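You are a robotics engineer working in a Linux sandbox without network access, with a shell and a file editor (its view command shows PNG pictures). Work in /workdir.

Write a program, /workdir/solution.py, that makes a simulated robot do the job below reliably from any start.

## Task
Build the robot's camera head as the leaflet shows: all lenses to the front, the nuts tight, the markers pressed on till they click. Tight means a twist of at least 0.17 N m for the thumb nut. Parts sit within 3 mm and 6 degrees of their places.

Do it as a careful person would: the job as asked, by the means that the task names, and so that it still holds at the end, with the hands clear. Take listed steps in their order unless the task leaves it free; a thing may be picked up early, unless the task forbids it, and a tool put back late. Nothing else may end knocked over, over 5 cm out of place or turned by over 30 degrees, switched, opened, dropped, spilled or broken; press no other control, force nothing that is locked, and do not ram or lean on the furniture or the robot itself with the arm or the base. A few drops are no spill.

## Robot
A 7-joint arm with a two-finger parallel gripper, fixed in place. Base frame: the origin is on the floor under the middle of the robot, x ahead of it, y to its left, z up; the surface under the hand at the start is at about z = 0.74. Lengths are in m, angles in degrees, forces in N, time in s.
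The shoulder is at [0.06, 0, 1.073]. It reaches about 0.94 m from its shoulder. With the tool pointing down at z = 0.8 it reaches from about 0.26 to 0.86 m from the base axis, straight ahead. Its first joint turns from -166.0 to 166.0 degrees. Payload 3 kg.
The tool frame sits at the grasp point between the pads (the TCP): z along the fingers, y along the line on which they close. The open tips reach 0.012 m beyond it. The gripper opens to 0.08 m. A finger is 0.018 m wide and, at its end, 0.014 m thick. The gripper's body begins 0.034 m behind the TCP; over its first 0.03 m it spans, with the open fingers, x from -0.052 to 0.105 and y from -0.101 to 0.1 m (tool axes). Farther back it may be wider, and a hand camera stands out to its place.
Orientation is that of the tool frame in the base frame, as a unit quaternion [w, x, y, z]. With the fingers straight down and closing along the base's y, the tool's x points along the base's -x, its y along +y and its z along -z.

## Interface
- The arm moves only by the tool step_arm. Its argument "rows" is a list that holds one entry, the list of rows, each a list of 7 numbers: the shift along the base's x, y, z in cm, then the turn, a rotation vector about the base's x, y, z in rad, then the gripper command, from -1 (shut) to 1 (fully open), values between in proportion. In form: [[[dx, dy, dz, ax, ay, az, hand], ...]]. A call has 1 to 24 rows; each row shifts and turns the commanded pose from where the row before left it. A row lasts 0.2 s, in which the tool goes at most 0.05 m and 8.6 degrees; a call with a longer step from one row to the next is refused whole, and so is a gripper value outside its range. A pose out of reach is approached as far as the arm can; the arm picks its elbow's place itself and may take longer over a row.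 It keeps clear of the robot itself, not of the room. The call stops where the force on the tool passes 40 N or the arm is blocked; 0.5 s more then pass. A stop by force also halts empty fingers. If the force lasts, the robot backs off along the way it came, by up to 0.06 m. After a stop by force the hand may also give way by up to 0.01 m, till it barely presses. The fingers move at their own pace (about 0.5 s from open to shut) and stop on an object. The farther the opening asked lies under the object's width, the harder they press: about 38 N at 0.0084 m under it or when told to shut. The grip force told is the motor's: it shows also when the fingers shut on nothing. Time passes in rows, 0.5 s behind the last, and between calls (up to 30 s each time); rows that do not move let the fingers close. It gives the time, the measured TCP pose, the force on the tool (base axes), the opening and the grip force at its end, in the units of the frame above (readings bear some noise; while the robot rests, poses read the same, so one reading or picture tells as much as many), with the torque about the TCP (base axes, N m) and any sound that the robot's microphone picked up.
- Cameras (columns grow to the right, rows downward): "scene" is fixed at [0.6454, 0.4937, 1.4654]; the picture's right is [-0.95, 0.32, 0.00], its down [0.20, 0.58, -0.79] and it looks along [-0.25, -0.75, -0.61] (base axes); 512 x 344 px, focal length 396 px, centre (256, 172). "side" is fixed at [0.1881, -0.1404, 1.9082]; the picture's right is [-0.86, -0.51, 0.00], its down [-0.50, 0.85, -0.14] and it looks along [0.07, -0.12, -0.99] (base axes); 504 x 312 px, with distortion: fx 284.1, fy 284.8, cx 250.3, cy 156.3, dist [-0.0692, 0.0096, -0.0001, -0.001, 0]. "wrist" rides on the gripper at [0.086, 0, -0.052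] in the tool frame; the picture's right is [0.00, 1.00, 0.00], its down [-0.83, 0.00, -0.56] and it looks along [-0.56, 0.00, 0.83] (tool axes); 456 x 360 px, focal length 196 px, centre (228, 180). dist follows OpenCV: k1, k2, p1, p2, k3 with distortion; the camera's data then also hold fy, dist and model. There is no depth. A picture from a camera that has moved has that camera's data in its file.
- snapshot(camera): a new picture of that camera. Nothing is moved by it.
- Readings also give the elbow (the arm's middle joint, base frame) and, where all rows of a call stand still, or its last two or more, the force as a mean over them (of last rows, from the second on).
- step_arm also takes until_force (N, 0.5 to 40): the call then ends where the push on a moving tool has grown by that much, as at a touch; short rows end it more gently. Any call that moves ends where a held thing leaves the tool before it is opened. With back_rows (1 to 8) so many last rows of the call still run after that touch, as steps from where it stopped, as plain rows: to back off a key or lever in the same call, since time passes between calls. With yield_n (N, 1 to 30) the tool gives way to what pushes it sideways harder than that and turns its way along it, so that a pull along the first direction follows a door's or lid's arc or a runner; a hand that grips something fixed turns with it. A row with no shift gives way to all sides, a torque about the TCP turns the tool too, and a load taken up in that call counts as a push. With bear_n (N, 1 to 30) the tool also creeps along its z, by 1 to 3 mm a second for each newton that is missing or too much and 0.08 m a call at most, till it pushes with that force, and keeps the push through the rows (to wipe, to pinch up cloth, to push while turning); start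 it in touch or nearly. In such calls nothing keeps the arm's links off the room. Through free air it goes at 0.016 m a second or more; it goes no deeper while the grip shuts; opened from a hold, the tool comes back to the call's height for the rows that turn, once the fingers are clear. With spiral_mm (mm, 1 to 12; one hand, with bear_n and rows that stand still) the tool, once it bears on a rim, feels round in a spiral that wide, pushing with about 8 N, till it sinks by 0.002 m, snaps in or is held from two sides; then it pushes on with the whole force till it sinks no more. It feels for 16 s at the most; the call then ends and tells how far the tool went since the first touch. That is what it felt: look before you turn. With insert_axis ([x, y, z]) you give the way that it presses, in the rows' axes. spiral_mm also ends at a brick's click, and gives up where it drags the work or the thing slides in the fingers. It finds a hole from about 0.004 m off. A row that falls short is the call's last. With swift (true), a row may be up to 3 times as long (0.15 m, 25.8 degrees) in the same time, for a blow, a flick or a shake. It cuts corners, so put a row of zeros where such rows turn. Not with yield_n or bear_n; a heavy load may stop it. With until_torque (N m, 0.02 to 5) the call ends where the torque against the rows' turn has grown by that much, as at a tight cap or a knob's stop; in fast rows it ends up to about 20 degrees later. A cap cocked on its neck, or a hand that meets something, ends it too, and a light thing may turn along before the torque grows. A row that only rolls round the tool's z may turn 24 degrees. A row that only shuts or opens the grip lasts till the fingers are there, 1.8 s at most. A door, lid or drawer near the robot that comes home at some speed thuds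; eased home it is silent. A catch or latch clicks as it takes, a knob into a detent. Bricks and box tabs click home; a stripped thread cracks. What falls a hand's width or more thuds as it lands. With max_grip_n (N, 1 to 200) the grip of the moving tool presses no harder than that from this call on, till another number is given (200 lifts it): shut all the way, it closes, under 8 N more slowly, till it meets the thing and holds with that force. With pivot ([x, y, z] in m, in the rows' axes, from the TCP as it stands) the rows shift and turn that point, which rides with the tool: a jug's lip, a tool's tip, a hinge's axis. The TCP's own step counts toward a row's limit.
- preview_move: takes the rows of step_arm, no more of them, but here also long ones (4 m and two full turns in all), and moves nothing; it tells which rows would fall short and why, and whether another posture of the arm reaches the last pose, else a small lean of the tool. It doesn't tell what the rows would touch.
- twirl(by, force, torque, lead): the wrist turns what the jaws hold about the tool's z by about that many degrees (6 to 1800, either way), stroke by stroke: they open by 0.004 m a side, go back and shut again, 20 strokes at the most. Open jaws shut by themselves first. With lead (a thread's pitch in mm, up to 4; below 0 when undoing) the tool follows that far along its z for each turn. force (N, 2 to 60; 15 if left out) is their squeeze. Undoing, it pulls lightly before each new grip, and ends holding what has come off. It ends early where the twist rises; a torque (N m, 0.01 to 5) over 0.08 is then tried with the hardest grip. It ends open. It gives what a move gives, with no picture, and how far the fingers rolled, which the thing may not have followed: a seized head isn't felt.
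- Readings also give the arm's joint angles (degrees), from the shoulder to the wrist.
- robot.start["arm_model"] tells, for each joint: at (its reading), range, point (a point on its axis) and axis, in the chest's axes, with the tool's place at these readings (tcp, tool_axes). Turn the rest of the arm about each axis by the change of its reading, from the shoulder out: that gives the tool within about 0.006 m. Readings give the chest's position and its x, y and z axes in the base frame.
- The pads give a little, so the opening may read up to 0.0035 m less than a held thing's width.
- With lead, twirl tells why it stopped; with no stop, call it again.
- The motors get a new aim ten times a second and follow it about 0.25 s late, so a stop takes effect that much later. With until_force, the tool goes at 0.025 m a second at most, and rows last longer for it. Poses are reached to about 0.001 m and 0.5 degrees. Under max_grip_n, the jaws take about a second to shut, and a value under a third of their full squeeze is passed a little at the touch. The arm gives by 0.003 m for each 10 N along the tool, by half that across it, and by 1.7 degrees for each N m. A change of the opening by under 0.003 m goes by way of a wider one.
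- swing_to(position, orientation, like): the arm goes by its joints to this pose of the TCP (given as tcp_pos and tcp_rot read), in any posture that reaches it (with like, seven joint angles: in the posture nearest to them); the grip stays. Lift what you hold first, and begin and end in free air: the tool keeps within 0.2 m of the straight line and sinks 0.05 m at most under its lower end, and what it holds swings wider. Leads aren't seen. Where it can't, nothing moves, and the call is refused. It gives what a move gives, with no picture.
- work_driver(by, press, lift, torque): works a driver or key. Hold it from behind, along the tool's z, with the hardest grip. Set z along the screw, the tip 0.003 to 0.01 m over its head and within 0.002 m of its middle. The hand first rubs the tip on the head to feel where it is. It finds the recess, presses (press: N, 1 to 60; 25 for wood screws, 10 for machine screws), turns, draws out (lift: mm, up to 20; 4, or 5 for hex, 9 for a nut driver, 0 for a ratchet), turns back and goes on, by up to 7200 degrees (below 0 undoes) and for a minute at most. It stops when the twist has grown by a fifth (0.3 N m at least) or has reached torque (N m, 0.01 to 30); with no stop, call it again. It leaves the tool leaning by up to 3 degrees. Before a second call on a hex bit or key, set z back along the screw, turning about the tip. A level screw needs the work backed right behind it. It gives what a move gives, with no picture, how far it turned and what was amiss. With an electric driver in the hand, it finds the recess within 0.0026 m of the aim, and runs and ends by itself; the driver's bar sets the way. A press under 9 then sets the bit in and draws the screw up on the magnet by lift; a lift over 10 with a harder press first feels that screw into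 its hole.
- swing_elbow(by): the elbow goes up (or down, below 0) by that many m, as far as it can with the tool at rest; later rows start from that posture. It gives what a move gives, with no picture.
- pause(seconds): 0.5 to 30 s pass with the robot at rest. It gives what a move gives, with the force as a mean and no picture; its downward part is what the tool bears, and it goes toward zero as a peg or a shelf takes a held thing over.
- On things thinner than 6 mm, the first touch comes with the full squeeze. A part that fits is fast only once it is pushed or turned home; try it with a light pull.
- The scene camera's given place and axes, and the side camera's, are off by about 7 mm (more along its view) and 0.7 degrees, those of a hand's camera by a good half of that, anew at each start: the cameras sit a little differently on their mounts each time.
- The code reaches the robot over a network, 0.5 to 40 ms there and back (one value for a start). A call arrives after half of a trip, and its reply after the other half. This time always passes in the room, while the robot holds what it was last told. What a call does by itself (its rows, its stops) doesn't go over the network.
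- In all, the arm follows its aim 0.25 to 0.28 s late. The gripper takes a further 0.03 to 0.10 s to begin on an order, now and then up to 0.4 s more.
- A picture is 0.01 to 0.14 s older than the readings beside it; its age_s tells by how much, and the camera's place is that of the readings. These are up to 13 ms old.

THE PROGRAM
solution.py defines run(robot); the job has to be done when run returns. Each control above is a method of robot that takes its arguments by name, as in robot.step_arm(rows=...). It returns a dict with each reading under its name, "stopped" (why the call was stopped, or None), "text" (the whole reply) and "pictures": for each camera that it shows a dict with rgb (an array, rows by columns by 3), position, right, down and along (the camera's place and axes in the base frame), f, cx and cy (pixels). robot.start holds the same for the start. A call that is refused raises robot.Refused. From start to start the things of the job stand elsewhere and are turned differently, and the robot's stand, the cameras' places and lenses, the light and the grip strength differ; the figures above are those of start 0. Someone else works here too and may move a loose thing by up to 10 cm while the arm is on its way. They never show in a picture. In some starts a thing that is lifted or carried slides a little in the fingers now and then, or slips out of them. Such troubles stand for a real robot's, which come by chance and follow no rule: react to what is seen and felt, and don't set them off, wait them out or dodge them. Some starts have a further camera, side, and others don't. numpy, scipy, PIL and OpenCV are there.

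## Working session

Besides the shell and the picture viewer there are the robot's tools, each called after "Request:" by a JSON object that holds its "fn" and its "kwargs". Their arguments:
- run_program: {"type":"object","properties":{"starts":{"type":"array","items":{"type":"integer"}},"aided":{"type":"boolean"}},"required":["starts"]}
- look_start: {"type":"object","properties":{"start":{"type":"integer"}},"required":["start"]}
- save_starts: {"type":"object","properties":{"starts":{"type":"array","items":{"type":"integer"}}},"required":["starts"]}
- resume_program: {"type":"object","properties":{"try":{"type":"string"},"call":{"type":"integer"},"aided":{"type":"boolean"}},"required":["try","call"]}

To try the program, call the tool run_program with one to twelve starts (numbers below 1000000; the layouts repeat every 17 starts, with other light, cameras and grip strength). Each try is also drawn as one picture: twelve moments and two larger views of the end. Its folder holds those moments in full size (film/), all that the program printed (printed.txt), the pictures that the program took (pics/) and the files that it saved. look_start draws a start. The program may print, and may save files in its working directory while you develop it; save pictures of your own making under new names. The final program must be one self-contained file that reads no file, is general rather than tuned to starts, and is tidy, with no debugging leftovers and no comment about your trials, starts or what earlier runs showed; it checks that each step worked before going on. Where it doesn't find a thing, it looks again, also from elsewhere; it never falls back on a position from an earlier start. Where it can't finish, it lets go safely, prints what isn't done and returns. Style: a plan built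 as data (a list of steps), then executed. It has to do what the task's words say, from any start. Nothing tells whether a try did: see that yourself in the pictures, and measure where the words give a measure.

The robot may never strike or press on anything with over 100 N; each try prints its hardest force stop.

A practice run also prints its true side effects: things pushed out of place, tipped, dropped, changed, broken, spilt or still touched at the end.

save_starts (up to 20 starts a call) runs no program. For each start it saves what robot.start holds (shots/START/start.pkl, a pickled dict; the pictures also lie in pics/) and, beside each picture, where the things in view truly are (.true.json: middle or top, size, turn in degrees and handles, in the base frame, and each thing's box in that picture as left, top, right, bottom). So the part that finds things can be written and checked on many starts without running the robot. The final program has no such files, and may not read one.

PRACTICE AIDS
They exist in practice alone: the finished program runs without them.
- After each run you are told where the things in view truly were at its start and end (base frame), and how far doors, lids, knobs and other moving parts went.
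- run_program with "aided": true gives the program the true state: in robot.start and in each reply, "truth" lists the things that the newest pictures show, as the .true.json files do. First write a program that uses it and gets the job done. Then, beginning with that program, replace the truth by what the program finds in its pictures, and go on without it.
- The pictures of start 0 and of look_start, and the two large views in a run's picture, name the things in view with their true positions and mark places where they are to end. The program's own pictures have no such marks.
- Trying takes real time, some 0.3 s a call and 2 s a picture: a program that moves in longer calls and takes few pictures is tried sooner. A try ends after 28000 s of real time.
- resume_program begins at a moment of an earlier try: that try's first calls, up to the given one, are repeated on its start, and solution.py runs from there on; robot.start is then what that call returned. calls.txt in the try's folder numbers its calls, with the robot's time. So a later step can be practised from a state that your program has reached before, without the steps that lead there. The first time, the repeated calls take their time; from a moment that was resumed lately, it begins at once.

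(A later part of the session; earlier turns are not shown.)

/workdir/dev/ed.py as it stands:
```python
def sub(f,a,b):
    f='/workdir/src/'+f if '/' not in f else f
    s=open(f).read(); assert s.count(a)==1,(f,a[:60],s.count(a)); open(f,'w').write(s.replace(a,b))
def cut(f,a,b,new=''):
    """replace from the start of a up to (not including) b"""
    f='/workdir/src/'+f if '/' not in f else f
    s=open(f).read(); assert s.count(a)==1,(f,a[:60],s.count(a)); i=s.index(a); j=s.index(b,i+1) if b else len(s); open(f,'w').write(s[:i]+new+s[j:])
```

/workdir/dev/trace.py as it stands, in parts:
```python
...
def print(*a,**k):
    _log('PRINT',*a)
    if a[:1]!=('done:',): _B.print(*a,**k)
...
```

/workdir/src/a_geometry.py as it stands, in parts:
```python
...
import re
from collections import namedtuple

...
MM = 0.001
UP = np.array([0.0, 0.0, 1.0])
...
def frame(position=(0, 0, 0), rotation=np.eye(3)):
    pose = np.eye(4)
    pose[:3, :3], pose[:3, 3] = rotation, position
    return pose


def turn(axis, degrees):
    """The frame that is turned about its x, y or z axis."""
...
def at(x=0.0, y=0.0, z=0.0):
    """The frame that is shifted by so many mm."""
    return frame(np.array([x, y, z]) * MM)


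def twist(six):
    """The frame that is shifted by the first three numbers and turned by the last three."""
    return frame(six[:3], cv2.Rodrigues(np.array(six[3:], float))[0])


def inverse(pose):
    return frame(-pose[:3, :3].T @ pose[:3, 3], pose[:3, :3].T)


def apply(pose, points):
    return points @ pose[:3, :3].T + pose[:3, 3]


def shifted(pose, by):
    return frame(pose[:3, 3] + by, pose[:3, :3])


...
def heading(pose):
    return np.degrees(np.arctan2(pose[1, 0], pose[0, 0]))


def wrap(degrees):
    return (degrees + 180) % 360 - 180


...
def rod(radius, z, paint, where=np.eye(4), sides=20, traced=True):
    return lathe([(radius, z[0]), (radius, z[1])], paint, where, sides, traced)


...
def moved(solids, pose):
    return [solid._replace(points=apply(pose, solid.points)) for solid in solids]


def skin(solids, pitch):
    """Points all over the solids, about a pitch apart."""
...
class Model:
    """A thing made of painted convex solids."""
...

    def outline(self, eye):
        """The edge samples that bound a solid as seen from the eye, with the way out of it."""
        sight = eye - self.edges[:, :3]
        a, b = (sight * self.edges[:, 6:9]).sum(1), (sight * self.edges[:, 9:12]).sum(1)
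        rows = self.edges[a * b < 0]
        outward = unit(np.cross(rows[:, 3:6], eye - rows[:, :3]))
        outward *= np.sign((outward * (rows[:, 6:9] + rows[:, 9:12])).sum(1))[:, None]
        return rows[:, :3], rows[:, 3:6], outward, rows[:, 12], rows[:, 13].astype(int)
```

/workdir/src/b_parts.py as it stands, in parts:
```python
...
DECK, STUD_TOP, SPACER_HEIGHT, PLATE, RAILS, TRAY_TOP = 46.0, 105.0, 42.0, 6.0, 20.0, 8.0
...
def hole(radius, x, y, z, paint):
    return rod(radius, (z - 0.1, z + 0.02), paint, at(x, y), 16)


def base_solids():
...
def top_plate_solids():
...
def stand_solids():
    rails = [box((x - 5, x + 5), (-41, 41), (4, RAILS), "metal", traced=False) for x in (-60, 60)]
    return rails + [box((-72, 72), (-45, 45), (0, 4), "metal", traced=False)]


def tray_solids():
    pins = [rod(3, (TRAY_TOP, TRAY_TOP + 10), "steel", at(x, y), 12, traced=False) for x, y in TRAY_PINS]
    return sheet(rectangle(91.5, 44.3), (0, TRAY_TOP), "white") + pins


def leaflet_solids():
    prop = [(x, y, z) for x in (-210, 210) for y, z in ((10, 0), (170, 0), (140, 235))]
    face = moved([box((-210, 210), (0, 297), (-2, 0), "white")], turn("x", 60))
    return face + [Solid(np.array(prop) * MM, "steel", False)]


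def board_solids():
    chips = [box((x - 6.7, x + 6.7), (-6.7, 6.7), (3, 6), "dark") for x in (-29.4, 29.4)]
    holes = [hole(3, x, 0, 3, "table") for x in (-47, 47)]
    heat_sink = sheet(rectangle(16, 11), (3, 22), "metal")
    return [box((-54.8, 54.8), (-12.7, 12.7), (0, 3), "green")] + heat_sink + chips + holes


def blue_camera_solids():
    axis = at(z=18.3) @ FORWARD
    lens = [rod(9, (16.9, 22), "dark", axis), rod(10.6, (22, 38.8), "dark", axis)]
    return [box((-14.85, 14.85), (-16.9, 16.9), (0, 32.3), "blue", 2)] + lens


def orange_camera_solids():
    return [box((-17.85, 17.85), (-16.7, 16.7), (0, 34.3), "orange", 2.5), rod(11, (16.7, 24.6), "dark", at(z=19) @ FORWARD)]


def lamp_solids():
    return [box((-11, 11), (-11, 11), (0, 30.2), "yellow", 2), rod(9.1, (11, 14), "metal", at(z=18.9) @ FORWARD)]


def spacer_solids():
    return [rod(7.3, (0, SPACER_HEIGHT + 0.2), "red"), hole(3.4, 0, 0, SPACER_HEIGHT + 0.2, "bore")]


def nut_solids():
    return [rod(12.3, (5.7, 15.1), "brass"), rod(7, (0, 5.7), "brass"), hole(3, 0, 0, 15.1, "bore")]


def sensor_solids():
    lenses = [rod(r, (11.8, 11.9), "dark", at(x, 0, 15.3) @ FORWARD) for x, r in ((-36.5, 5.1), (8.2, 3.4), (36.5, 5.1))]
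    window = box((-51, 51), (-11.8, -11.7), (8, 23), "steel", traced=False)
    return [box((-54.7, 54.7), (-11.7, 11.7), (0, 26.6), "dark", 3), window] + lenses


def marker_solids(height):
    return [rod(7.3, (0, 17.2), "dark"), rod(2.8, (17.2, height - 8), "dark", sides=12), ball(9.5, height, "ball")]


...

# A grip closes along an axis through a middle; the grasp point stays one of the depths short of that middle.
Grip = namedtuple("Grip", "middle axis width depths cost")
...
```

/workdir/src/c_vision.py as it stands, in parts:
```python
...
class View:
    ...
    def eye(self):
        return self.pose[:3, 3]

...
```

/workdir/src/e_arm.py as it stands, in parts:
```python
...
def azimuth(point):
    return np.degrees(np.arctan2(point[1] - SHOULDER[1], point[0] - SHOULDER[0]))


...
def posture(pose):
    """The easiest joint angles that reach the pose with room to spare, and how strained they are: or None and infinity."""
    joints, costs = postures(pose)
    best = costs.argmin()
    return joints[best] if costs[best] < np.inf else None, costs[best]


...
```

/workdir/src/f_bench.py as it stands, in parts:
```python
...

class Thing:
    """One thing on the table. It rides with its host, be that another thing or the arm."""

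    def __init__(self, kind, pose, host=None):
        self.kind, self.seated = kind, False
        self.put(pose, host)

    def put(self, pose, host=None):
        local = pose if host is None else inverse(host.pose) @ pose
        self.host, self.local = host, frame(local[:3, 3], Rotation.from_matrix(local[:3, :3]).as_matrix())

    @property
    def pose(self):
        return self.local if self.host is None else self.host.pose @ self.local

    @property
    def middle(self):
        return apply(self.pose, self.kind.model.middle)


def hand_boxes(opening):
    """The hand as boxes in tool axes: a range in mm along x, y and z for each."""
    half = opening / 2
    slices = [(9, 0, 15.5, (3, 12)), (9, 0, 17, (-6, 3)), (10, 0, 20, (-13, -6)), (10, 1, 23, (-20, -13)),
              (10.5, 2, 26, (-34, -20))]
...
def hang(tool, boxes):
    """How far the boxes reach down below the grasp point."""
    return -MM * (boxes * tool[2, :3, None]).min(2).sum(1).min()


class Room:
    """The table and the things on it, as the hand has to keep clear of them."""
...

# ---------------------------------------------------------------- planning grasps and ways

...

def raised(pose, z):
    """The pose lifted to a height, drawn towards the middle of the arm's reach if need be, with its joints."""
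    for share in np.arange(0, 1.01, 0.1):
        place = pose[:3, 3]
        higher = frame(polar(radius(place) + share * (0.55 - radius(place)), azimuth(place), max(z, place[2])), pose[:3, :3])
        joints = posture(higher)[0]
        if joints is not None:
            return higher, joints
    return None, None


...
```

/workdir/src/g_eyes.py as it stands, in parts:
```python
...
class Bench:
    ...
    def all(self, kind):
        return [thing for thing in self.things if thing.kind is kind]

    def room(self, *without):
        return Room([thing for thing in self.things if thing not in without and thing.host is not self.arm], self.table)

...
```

```bash
cd /workdir && cp -r src /workdir/src_v1
python - <<'E'
exec(open('dev/ed.py').read())
f='a_geometry.py'
sub(f,'from collections import namedtuple','from collections import Counter, namedtuple')
sub(f,'''    def outline(self, eye):''','''    def contains(self, points, depth):
        """Which of the points lie at least so deep in a solid."""
        outside = self.planes[:, :3] @ points.T + self.planes[:, 3:]
        return (np.maximum.reduceat(outside, self.first) < -depth).any(0)

    def outline(self, eye):''')
f='b_parts.py'
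sub(f,'''    return [rod(7.3, (0, SPACER_HEIGHT + 0.2), "red"), hole(3.4, 0, 0, SPACER_HEIGHT + 0.2, "bore")]''',
'''    return [rod(7.3, (0, SPACER_HEIGHT), "red"), rod(3.4, (-0.02, SPACER_HEIGHT + 0.02), "bore", sides=16)]''')
sub(f,'''rod(7, (0, 5.7), "brass"), hole(3, 0, 0, 15.1, "bore")]''','''rod(7, (0, 5.7), "brass"), rod(3, (-0.02, 15.12), "bore", sides=16)]''')
cut(f,'# A grip closes along',None,'''# A grip closes along an axis through a middle. That middle lies at one of the spots on the pads: (x, z) in tool axes.
Grip = namedtuple("Grip", "middle axis width spots cost")
PAD_CORNERS = [(-4, 7), (4, 7), (-6, 9), (6, 9)]


def deep(*depths):
    return [(0, depth) for depth in depths]


class Kind:
    """A sort of thing: its shape and how it may be gripped.

    After a turn by the period it is the same; after a turn by alike only a close look tells the difference."""

    def __init__(self, name, solids, grips=(), period=360, alike=360, reversible=False, ledge=None, pitch=3.0):
        self.name, self.grips, self.period, self.ledge = name, grips, period, ledge
        self.model = Model(solids, pitch / 2 * MM)
        self.skin = skin(solids, pitch * MM)
        self.body = (solids[0].points.min(0) + solids[0].points.max(0)) / 2
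        self.round, self.big = period < 90, self.model.radius > 0.08
        ends = [np.eye(4)] + [frame(2 * self.body) @ turn("x", 180)] * reversible
        self.turns = np.array([end @ turn("z", angle) for end in ends for angle in range(0, 360, period)])
        self.lookalikes = [turn("z", angle) for angle in range(0, 360, alike)]

    def turned_like(self, pose, other):
        """The same thing in the same place, its axes as near as they can be to those of another pose."""
        pose = max(pose @ self.turns, key=lambda same: (same * other)[:3, :3].sum())
        between = inverse(pose) @ other
        spin = np.degrees(np.arctan2(between[1, 0] - between[0, 1], between[0, 0] + between[1, 1]))
        return pose @ turn("z", spin * self.round)


ROUND = 15
BASE = Kind("base", base_solids(), alike=180, ledge=DECK)
STAND = Kind("stand", stand_solids(), period=180, ledge=4.0)
PLATE_ON_STAND = Kind("top plate", moved(top_plate_solids(), at(z=RAILS)) + stand_solids(), alike=180)
TRAY = Kind("tray", tray_solids(), period=180, ledge=TRAY_TOP)
LEAFLET = Kind("leaflet", leaflet_solids(), pitch=10.0)
BLUE_CAMERA = Kind("blue camera", blue_camera_solids(), [
    Grip((0, -3, 23), "x", 30, deep(5, 2), 0), Grip((0, -11, 18), "y", 56, deep(7, 3), 4),
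    Grip((0, -3, 16), "z", 32, deep(10, 6), 0), Grip((0, 0, 12), "x", 30, deep(10, 6), 4)])
ORANGE_CAMERA = Kind("orange camera", orange_camera_solids(), [
    Grip((0, 0, 25), "x", 36, deep(4, 1), 0), Grip((0, -4, 19), "y", 42, deep(7, 3), 4),
    Grip((0, 0, 17), "z", 34, deep(10, 6), 0), Grip((0, 0, 13), "x", 36, deep(10, 6), 4)], alike=90)
LAMP = Kind("lamp", lamp_solids(), [
    Grip((0, 0, 22), "x", 22, deep(5, 2, 8), 0), Grip((0, -1.5, 21), "y", 25, deep(5, 2, 8), 1),
    Grip((0, 0, 15), "z", 30, deep(8, 5), 0), Grip((0, 0, 10), "x", 22, deep(5, 8), 4)], alike=90)
BOARD = Kind("circuit board", board_solids(), [
    Grip((0, 0, 16), "x", 32, deep(8, 6), 0), Grip((0, 0, 16), "y", 22, deep(6, 8), 1),
    Grip((0, 0, 11), "z", 22, deep(8), 4)], period=180)
SPACER = Kind("spacer", spacer_solids(), [
    Grip((0, 0, 33), "x", 15, deep(3) + PAD_CORNERS, 0), Grip((0, 0, 21), "x", 15, deep(6, 9), 2)],
    period=ROUND, reversible=True)
TOP_PLATE = Kind("top plate", top_plate_solids(), [
    Grip((x, 0, 3), "y", 54, deep(5, 10.5), abs(x) / 6) for x in (0, -20, 20, -40, 40)], alike=180, ledge=PLATE)
NUT = Kind("thumb nut", nut_solids(), [
    Grip((0, 0, 10), "x", 24, deep(8.5) + PAD_CORNERS, 0), Grip((0, 0, 7.5), "z", 15, deep(6), 2)], period=ROUND)
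SHORT_MARKER, LONG_MARKER = (
    Kind(name, marker_solids(height), [Grip((0, 0, height), "x", 19, deep(3, 6) + PAD_CORNERS[:2], 0)], period=ROUND)
    for name, height in (("short marker", 36.3), ("long marker", 62.4)))
SENSOR = Kind("depth sensor", sensor_solids(), [
    Grip((x, 0, 24), "y", 24, deep(6), abs(x) / 10) for x in (2, 6, 30, 34, -38, -42)] + [
    Grip((x, 0, 13.3), axis, width, deep(5, 8), 8) for x in (-38, 0, 38) for axis, width in (("y", 24), ("z", 27))], alike=180)
''')
f='f_bench.py'
cut(f,'class Thing:','    def put(','''class Thing:
    """One thing on the table. It rides with its host, be that another thing or the arm."""

    def __init__(self, kind, pose):
        self.kind, self.steps = kind, []
        self.lost = self.tumbled = self.examined = False
        self.put(pose)

''')
sub(f,'''    @property
    def middle(self):
        return apply(self.pose, self.kind.model.middle)
''','''    @property
    def middle(self):
        return apply(self.pose, self.kind.model.middle)

    @property
    def seated(self):
        return isinstance(self.host, Thing)

    def come_loose(self, pose, lost=False):
        """It may lie in any way now, about at this pose, and whatever was done with it is undone."""
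        self.put(pose)
        self.steps, self.lost, self.tumbled, self.examined = [], lost, True, False
''')
cut(f,'# ---------------------------------------------------------------- planning grasps','def raised(','''# ---------------------------------------------------------------- the ways in which a part can lie

def on_floor(kind, pose, floor=0.0):
    return shifted(pose, (floor - apply(pose, kind.model.corners)[:, 2].min()) * UP)


def tipped(kind, pose, axis, degrees):
    """The part tipped about a level axis, still on the floor."""
    return on_floor(kind, twist(np.r_[0, 0, 0, np.radians(degrees) * axis]) @ pose)


def middle_height(kind, pose):
    return apply(pose, kind.model.middle)[2]


def tip_between(kind, a, b):
    """By how many degrees the part is tipped from one pose to the other."""
    a = kind.turned_like(a, b @ np.eye(4)) if kind.round and len(kind.turns) == 0 else a
    ups = (a @ kind.turns)[:, 2, :3]
    return np.degrees(np.arccos(min(1.0, (ups @ b[2, :3]).max())))


@functools.cache
def rests(kind):
    """The poses in which a thing lies still on a floor, its body over the origin, the upright one first."""
    found, axes = [np.eye(4)], np.eye(3)[:1 if kind.round else 2]
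    tips = [("x", 90), ("x", 180), ("x", -90), ("y", 90), ("y", -90)] if kind.grips else []
    for tip in tips:
        pose = on_floor(kind, turn(*tip))
        for step in [2] * 45 + [0.5] * 4:
            pose = min([pose] + [tipped(kind, pose, axis, s * step) for axis in axes for s in (-1, 1)],
                       key=lambda other: middle_height(kind, other))
        if all(tip_between(kind, pose, other) > 20 for other in found):
            found.append(shifted(pose, -apply(pose, kind.body) * [1, 1, 0]))
    return found


def rest_of(kind, pose):
    return int(np.argmin([tip_between(kind, rest, pose) for rest in rests(kind)]))


# ---------------------------------------------------------------- planning grasps and ways

Grasp = namedtuple("Grasp", "tool width cost")
Stance = namedtuple("Stance", "cost pose tool opening")
Route = namedtuple("Route", "cost grasp pick place final")
NO_STANCE, NO_ROUTE = Stance(np.inf, None, None, None), Route(np.inf, None, None, None, False)
HOVER, RELEASE = 35.0, 5.0
STEEPEST, DETOUR = 70.0, 8.0


def cheapest(options):
    return min(options, key=lambda option: option.cost)


@functools.cache
def grasps(kind):
    """Every way to hold a part: the tool's pose in the part's own axes."""
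    found, part = [], Room([Thing(kind, np.eye(4))], -1.0)
    angles = [*range(-24, 25, 6), *range(30, 331, 10)]
    for grip in kind.grips:
        axis, first = {"x": (np.eye(3)[0], -UP), "y": (np.eye(3)[1], -UP), "z": (UP, np.eye(3)[0])}[grip.axis]
        sides = (1,) if grip.axis != "z" and len(kind.turns) > 1 else (1, -1)
        for (rank, (x, z)), side, angle in itertools.product(enumerate(grip.spots), sides, angles):
            axes = frame(np.array(grip.middle) * MM, np.c_[np.cross(side * axis, first), side * axis, first])
            tool = axes @ turn("y", angle) @ at(-x, 0, -z)
            if part.gap(tool, hand_boxes(grip.width + 6), 3.0) > 2:
                found.append(Grasp(tool, grip.width, grip.cost + 1.5 * min(rank, 2) + abs(x)))
    return found


def lean_of(tool):
    return np.degrees(np.arccos(np.clip(-tool[..., 2, 2], -1, 1)))


def footings(kind, grasp):
    """The rests in which the grasp can leave the part on a floor, tipped no more than it takes: (tip, pose) for each."""
    found, boxes = {}, hand_boxes(grasp.width + 14)
    for (number, rest), tip in itertools.product(enumerate(rests(kind)), (0, 6, -6, 12, -12, 18, -18, 24, -24)):
        tools = rest @ kind.turns @ grasp.tool
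        best = (lean_of(tools) + 500 * np.abs(tools[:, 2, 1])).argmin()
        pose, axis = rest @ kind.turns[best], tools[best, :3, 1]
        if number not in found and abs(axis[2]) < 0.1 and lean_of(tools[best]) < STEEPEST + abs(tip):
            tool = tipped(kind, pose, axis, tip) @ grasp.tool
            heights = [middle_height(kind, tipped(kind, pose, axis, share * tip)) for share in (0, 0.5, 1, 1.5, 1.6)]
            if tool[2, 3] - hang(tool, boxes) > 1.2 * MM and (np.diff(heights) >= 0).all():
                found[number] = abs(tip), tipped(kind, pose, axis, tip)
    return found


@functools.cache
def turning_chart(kind):
    """The footings of all grasps, and for each rest how often the part must be turned over to stand upright."""
    chart = [footings(kind, grasp) for grasp in grasps(kind)]
    turns = [0] + [np.inf] * (len(rests(kind)) - 1)
    for found in chart * 3:
        for number, (tip, _) in found.items():
            if tip == 0:
                turns[number] = min(turns[number], 1 + min(turns[other] for other in found))
    return chart, turns


def roll_cost(tool):
    """Grows as the last joint nears the ends of its range."""
    return (wrap(azimuth(tool[:3, 3]) - heading(tool) - 135) / 120) ** 4


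def way_out(pose):
    """The line along which the hand comes to and leaves a part that has this pose."""
    return pose[:3, 2] if pose[2, 2] > 0.9 else UP


def crowding(tool, line, opening, room):
    """How tight it is for the hand along a line to this pose: infinite where there is no room."""
    boxes, gap = hand_boxes(opening), 12.0
    for back in (0, 10, 22, HOVER):
        gap = room.gap(shifted(tool, back * MM * line), boxes, gap)
        if gap < 1:
            return np.inf
    return 30 / gap - 2.5


def best_stance(kind, pose, grasp, room, margins, side_leans=(0,)):
    """The best of the like ways to have the part at this pose in that grasp."""
    options = [(same, same @ grasp.tool @ turn("x", side), side) for side in side_leans for same in pose @ kind.turns]
    options = [Stance(lean_of(tool) / 4 + abs(side) + roll_cost(tool), same, tool, None)
               for same, tool, side in options if lean_of(tool) < STEEPEST]
    best = NO_STANCE
    for least, same, tool, _ in sorted(options, key=lambda option: option.cost):
        if least + 2.5 >= best.cost:
            break
        strain, line = posture(tool)[1], way_out(same)
        if strain < np.inf and posture(shifted(tool, (HOVER + 15) * MM * line))[1] < np.inf:
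            for rank, margin in enumerate(margins):
                if least + strain + rank + 1 < best.cost:
                    cost = least + strain + rank + crowding(tool, line, grasp.width + margin, room)
                    best = cheapest([best, Stance(cost, same, tool, grasp.width + margin)])
    return best


def plan_route(kind, pose, options, room, side_leans=(0,)):
    """The best way to take a part from its pose, given options of (grasp, goal, cost)."""
    ranked, picks, best = [], {}, NO_ROUTE
    for grasp, goal, extra in options:
        leans = [lean_of(end @ kind.turns @ grasp.tool).min() for end in (pose, goal)]
        if max(leans) < STEEPEST:
            ranked.append((extra + grasp.cost + sum(leans) / 4, extra + grasp.cost, grasp, goal))
    for least, cost, grasp, goal in sorted(ranked, key=lambda option: option[0]):
        if least + 4 >= best.cost:
            break
        if id(grasp) not in picks:
            picks[id(grasp)] = best_stance(kind, pose, grasp, room, (14, 7), side_leans)
        pick = picks[id(grasp)]
        if cost + pick.cost < best.cost:
            place = best_stance(kind, goal, grasp, room, (RELEASE,))
            best = cheapest([best, Route(cost + pick.cost + place.cost, grasp, pick, place, False)])
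    return best


def set_down_options(kind, grasp, found, spots, most_turns):
    """Options to leave a part at the spots on one of these footings, the hand in line with the arm."""
    turns = turning_chart(kind)[1]
    for (number, (tip, pose)), spot, yaw in itertools.product(found.items(), spots, (0, 180)):
        if turns[number] <= most_turns:
            goal = shifted(turn("z", azimuth(spot) + yaw - heading(pose @ grasp.tool)) @ pose, spot)
            yield grasp, goal, tip / 3 + DETOUR * min(turns[number], 5)


def plan_onward(kind, pose, seat, room, spots):
    """The best route that brings a part nearer its seat: right into it, or over onto a better side."""
    number = rest_of(kind, pose)
    if number == 0:
        return plan_route(kind, pose, [(grasp, seat, 0) for grasp in grasps(kind)], room)._replace(final=True)
    chart, turns = turning_chart(kind)
    options = [option for grasp, found in zip(grasps(kind), chart) if turns[number] < np.inf
               for option in set_down_options(kind, grasp, found, spots, turns[number] - 1)]
    return plan_route(kind, pose, options, room)


def plan_next(kind, pose, seat, room, spots):
    """The next route for a part. Where it lies awkwardly, it is first put on a free spot, turned as suits best."""
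    number = rest_of(kind, pose)
    best = plan_onward(kind, pose, seat, room, spots)
    if best.cost < 2 * DETOUR or not spots:
        return best
    yaws = [0] if kind.round and abs(pose[2, 2]) > 0.7 else range(0, 360, 30)
    goals = [shifted(turn("z", azimuth(spot) + yaw) @ rests(kind)[number], spot) for spot in spots[:2] for yaw in yaws]
    costs = [DETOUR + plan_onward(kind, goal, seat, room, spots).cost for goal in goals]
    options = [(grasp, goal, cost) for goal, cost in zip(goals, costs) if cost < best.cost for grasp in grasps(kind)]
    return cheapest([best, plan_route(kind, pose, options, room, (0,) if kind.round else (0, 6, -6, 12, -12))])


''')
sub(f,'''    a = kind.turned_like(a, b @ np.eye(4)) if kind.round and len(kind.turns) == 0 else a
''','')
E
cat > dev/t20.py <<'E'
exec(open('dev/lib.py').read())
for n,k in list(globals().items()):
    if isinstance(k,Kind) and k.grips:
        t=time.time(); c,tn=turning_chart(k)
        print(k.name,len(grasps(k)),'%.1fs'%(time.time()-t))
        for i,r in enumerate(rests(k)):
            best={}
            for g,f in zip(grasps(k),c):
                if i in f and f[i][0]==0:
                    for o in f:
                        if tn[o]<tn[i]: best[o]=min(best.get(o,(99,99)),(int(f[o][0]),g.cost))
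            print('    up',np.round(r[2,:3],2)+0,'turns',tn[i],best)
E
python dev/t20.py
```

```text
Traceback (most recent call last):
  File "/workdir/dev/t20.py", line 4, in <module>
    t=time.time(); c,tn=turning_chart(k)
                        ~~~~~~~~~~~~~^^^
  File "/workdir/src/f_bench.py", line 164, in turning_chart
    chart = [footings(kind, grasp) for grasp in grasps(kind)]
             ~~~~~~~~^^^^^^^^^^^^^
  File "/workdir/src/f_bench.py", line 150, in footings
    tools = rest @ kind.turns @ grasp.tool
            ~~~~~^~~~~~~~~~~~
ValueError: setting an array element with a sequence. The requested array has an inhomogeneous shape after 1 dimensions. The detected shape was (2,) + inhomogeneous part.
```

```bash
cd /workdir && ls -la . src src_v1 dev && wc -l src/*.py src_v1/*.py
```

```text
.:
total 128
drwxr-xr-x 10 agent agent  4096 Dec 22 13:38 .
drwxr-xr-x 22 root  root   4096 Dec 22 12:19 ..
drwxr-xr-x  2 agent agent  4096 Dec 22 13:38 dev
drwxr-xr-x  2 agent agent  4096 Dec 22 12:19 pics
drwxr-xr-x 53 agent agent  4096 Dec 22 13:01 runs
drwxr-xr-x 39 agent agent  4096 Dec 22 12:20 shots
-rw-r--r--  1 agent agent 80552 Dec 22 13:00 solution.py
drwxr-xr-x  2 agent agent  4096 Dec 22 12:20 src
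drwxr-xr-x  2 agent agent  4096 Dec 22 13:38 src_v1
drwxr-xr-x  3 agent agent  4096 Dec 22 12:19 start0
drwxr-xr-x  2 agent agent  4096 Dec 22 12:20 v

dev:
total 10948
drwxr-xr-x  2 agent agent     4096 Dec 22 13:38 .
drwxr-xr-x 10 agent agent     4096 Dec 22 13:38 ..
-rw-r--r--  1 agent agent      256 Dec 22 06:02 C005.npy
-rw-r--r--  1 agent agent      256 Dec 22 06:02 P005.npy
-rw-r--r--  1 agent agent     1980 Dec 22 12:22 build.py
-rw-r--r--  1 agent agent     1214 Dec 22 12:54 cal.pkl
-rw-r--r--  1 agent agent     1155 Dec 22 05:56 cal1.py
-rw-r--r--  1 agent agent     1199 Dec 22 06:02 cal2.py
-rw-r--r--  1 agent agent 10973271 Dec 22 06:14 colours.pkl
-rw-r--r--  1 agent agent      280 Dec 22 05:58 dbg.py
-rw-r--r--  1 agent agent      503 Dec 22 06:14 ds.py
-rw-r--r--  1 agent agent      756 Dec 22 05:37 e1.py
-rw-r--r--  1 agent agent     1945 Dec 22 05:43 e2.py
-rw-r--r--  1 agent agent     1902 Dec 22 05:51 e3.py
-rw-r--r--  1 agent agent     1768 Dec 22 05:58 e4.py
-rw-r--r--  1 agent agent     2619 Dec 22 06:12 e5.py
-rw-r--r--  1 agent agent     7406 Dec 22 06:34 e_arm_old.py
-rw-r--r--  1 agent agent      445 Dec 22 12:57 ed.py
-rw-r--r--  1 agent agent      541 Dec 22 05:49 kin.py
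-rw-r--r--  1 agent agent      412 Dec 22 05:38 leaf.py
-rw-r--r--  1 agent agent     3993 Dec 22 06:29 lib.py
-rw-r--r--  1 agent agent     1141 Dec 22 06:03 m1.py
-rw-r--r--  1 agent agent     2936 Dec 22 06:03 m2.py
-rw-r--r--  1 agent agent      763 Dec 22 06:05 m3.py
-rw-r--r--  1 agent agent      710 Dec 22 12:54 m4.py
-rw-r--r--  1 agent agent     1049 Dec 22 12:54 m5.py
-rw-r--r--  1 agent agent      822 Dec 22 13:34 m6.py
-rwxr-xr-x  1 agent agent      415 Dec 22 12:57 p.sh
-rw-r--r--  1 agent agent     1833 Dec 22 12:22 rl.py
-rw-r--r--  1 agent agent      978 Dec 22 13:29 s1.py
-rw-r--r--  1 agent agent      835 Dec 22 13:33 s2.py
-rw-r--r--  1 agent agent     1087 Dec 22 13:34 s3.py
-rw-r--r--  1 agent agent      514 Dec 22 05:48 show.py
-rw-r--r--  1 agent agent     1166 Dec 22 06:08 t1.py
-rw-r--r--  1 agent agent     1792 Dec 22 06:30 t10.py
-rw-r--r--  1 agent agent      901 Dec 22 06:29 t11.py
-rw-r--r--  1 agent agent     1302 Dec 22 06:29 t12.py
-rw-r--r--  1 agent agent      857 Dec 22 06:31 t13.py
-rw-r--r--  1 agent agent      699 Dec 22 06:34 t14.py
-rw-r--r--  1 agent agent     1801 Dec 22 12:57 t15.py
-rw-r--r--  1 agent agent      920 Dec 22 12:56 t16.py
-rw-r--r--  1 agent agent       31 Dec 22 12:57 t17.py
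-rw-r--r--  1 agent agent      638 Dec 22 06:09 t2.py
-rw-r--r--  1 agent agent      552 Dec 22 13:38 t20.py
-rw-r--r--  1 agent agent      531 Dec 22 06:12 t3.py
-rw-r--r--  1 agent agent     2255 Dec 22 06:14 t4.py
-rw-r--r--  1 agent agent      830 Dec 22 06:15 t5.py
-rw-r--r--  1 agent agent     2064 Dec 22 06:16 t6.py
-rw-r--r--  1 agent agent      778 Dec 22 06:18 t7.py
-rw-r--r--  1 agent agent     1138 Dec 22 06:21 t8.py
-rw-r--r--  1 agent agent      682 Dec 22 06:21 t9.py
-rw-r--r--  1 agent agent      701 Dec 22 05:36 tools.py
-rw-r--r--  1 agent agent     5934 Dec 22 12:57 trace.py
-rw-r--r--  1 agent agent      633 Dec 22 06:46 u1.py
-rw-r--r--  1 agent agent     1581 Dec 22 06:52 x1.py
-rw-r--r--  1 agent agent     2759 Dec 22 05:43 xlib.py

src:
total 104
drwxr-xr-x  2 agent agent  4096 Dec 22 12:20 .
drwxr-xr-x 10 agent agent  4096 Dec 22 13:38 ..
-rw-r--r--  1 agent agent  7364 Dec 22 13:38 a_geometry.py
-rw-r--r--  1 agent agent  9347 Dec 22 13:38 b_parts.py
-rw-r--r--  1 agent agent 11435 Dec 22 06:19 c_vision.py
-rw-r--r--  1 agent agent  6786 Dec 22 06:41 d_search.py
-rw-r--r--  1 agent agent  7103 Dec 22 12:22 e_arm.py
-rw-r--r--  1 agent agent 14416 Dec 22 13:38 f_bench.py
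-rw-r--r--  1 agent agent  8317 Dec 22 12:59 g_eyes.py
-rw-r--r--  1 agent agent 16434 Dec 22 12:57 h_job.py

src_v1:
total 100
drwxr-xr-x  2 agent agent  4096 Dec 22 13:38 .
drwxr-xr-x 10 agent agent  4096 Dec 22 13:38 ..
-rw-r--r--  1 agent agent  7105 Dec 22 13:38 a_geometry.py
-rw-r--r--  1 agent agent  8421 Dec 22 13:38 b_parts.py
-rw-r--r--  1 agent agent 11435 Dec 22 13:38 c_vision.py
-rw-r--r--  1 agent agent  6786 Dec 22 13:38 d_search.py
-rw-r--r--  1 agent agent  7103 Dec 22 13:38 e_arm.py
-rw-r--r--  1 agent agent  9017 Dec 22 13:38 f_bench.py
-rw-r--r--  1 agent agent  8317 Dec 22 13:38 g_eyes.py
-rw-r--r--  1 agent agent 16434 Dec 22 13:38 h_job.py
   189 src/a_geometry.py
   185 src/b_parts.py
   224 src/c_vision.py
   125 src/d_search.py
   157 src/e_arm.py
   301 src/f_bench.py
   137 src/g_eyes.py
   332 src/h_job.py
   184 src_v1/a_geometry.py
   170 src_v1/b_parts.py
   224 src_v1/c_vision.py
   125 src_v1/d_search.py
   157 src_v1/e_arm.py
   185 src_v1/f_bench.py
   137 src_v1/g_eyes.py
   332 src_v1/h_job.py
  3164 total
Marker: reply has 'heard: snap' (<=8N, last 1mm); ball grip pivots if pressed on pin top at 25N -> seat gently first. Thing.put must re-orthonormalise. pics/ of runs<=019 lost in restart; trace now stores pictures in look_NNN.pkl
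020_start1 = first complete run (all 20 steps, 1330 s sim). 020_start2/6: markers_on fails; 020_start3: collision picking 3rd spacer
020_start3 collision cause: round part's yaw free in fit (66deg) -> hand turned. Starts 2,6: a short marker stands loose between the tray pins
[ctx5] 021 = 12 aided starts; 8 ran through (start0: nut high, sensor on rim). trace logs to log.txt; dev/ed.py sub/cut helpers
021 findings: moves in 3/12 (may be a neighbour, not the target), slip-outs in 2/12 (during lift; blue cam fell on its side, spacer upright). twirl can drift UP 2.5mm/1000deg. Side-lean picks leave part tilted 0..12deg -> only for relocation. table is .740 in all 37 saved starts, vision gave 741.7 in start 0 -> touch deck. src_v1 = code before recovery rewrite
```

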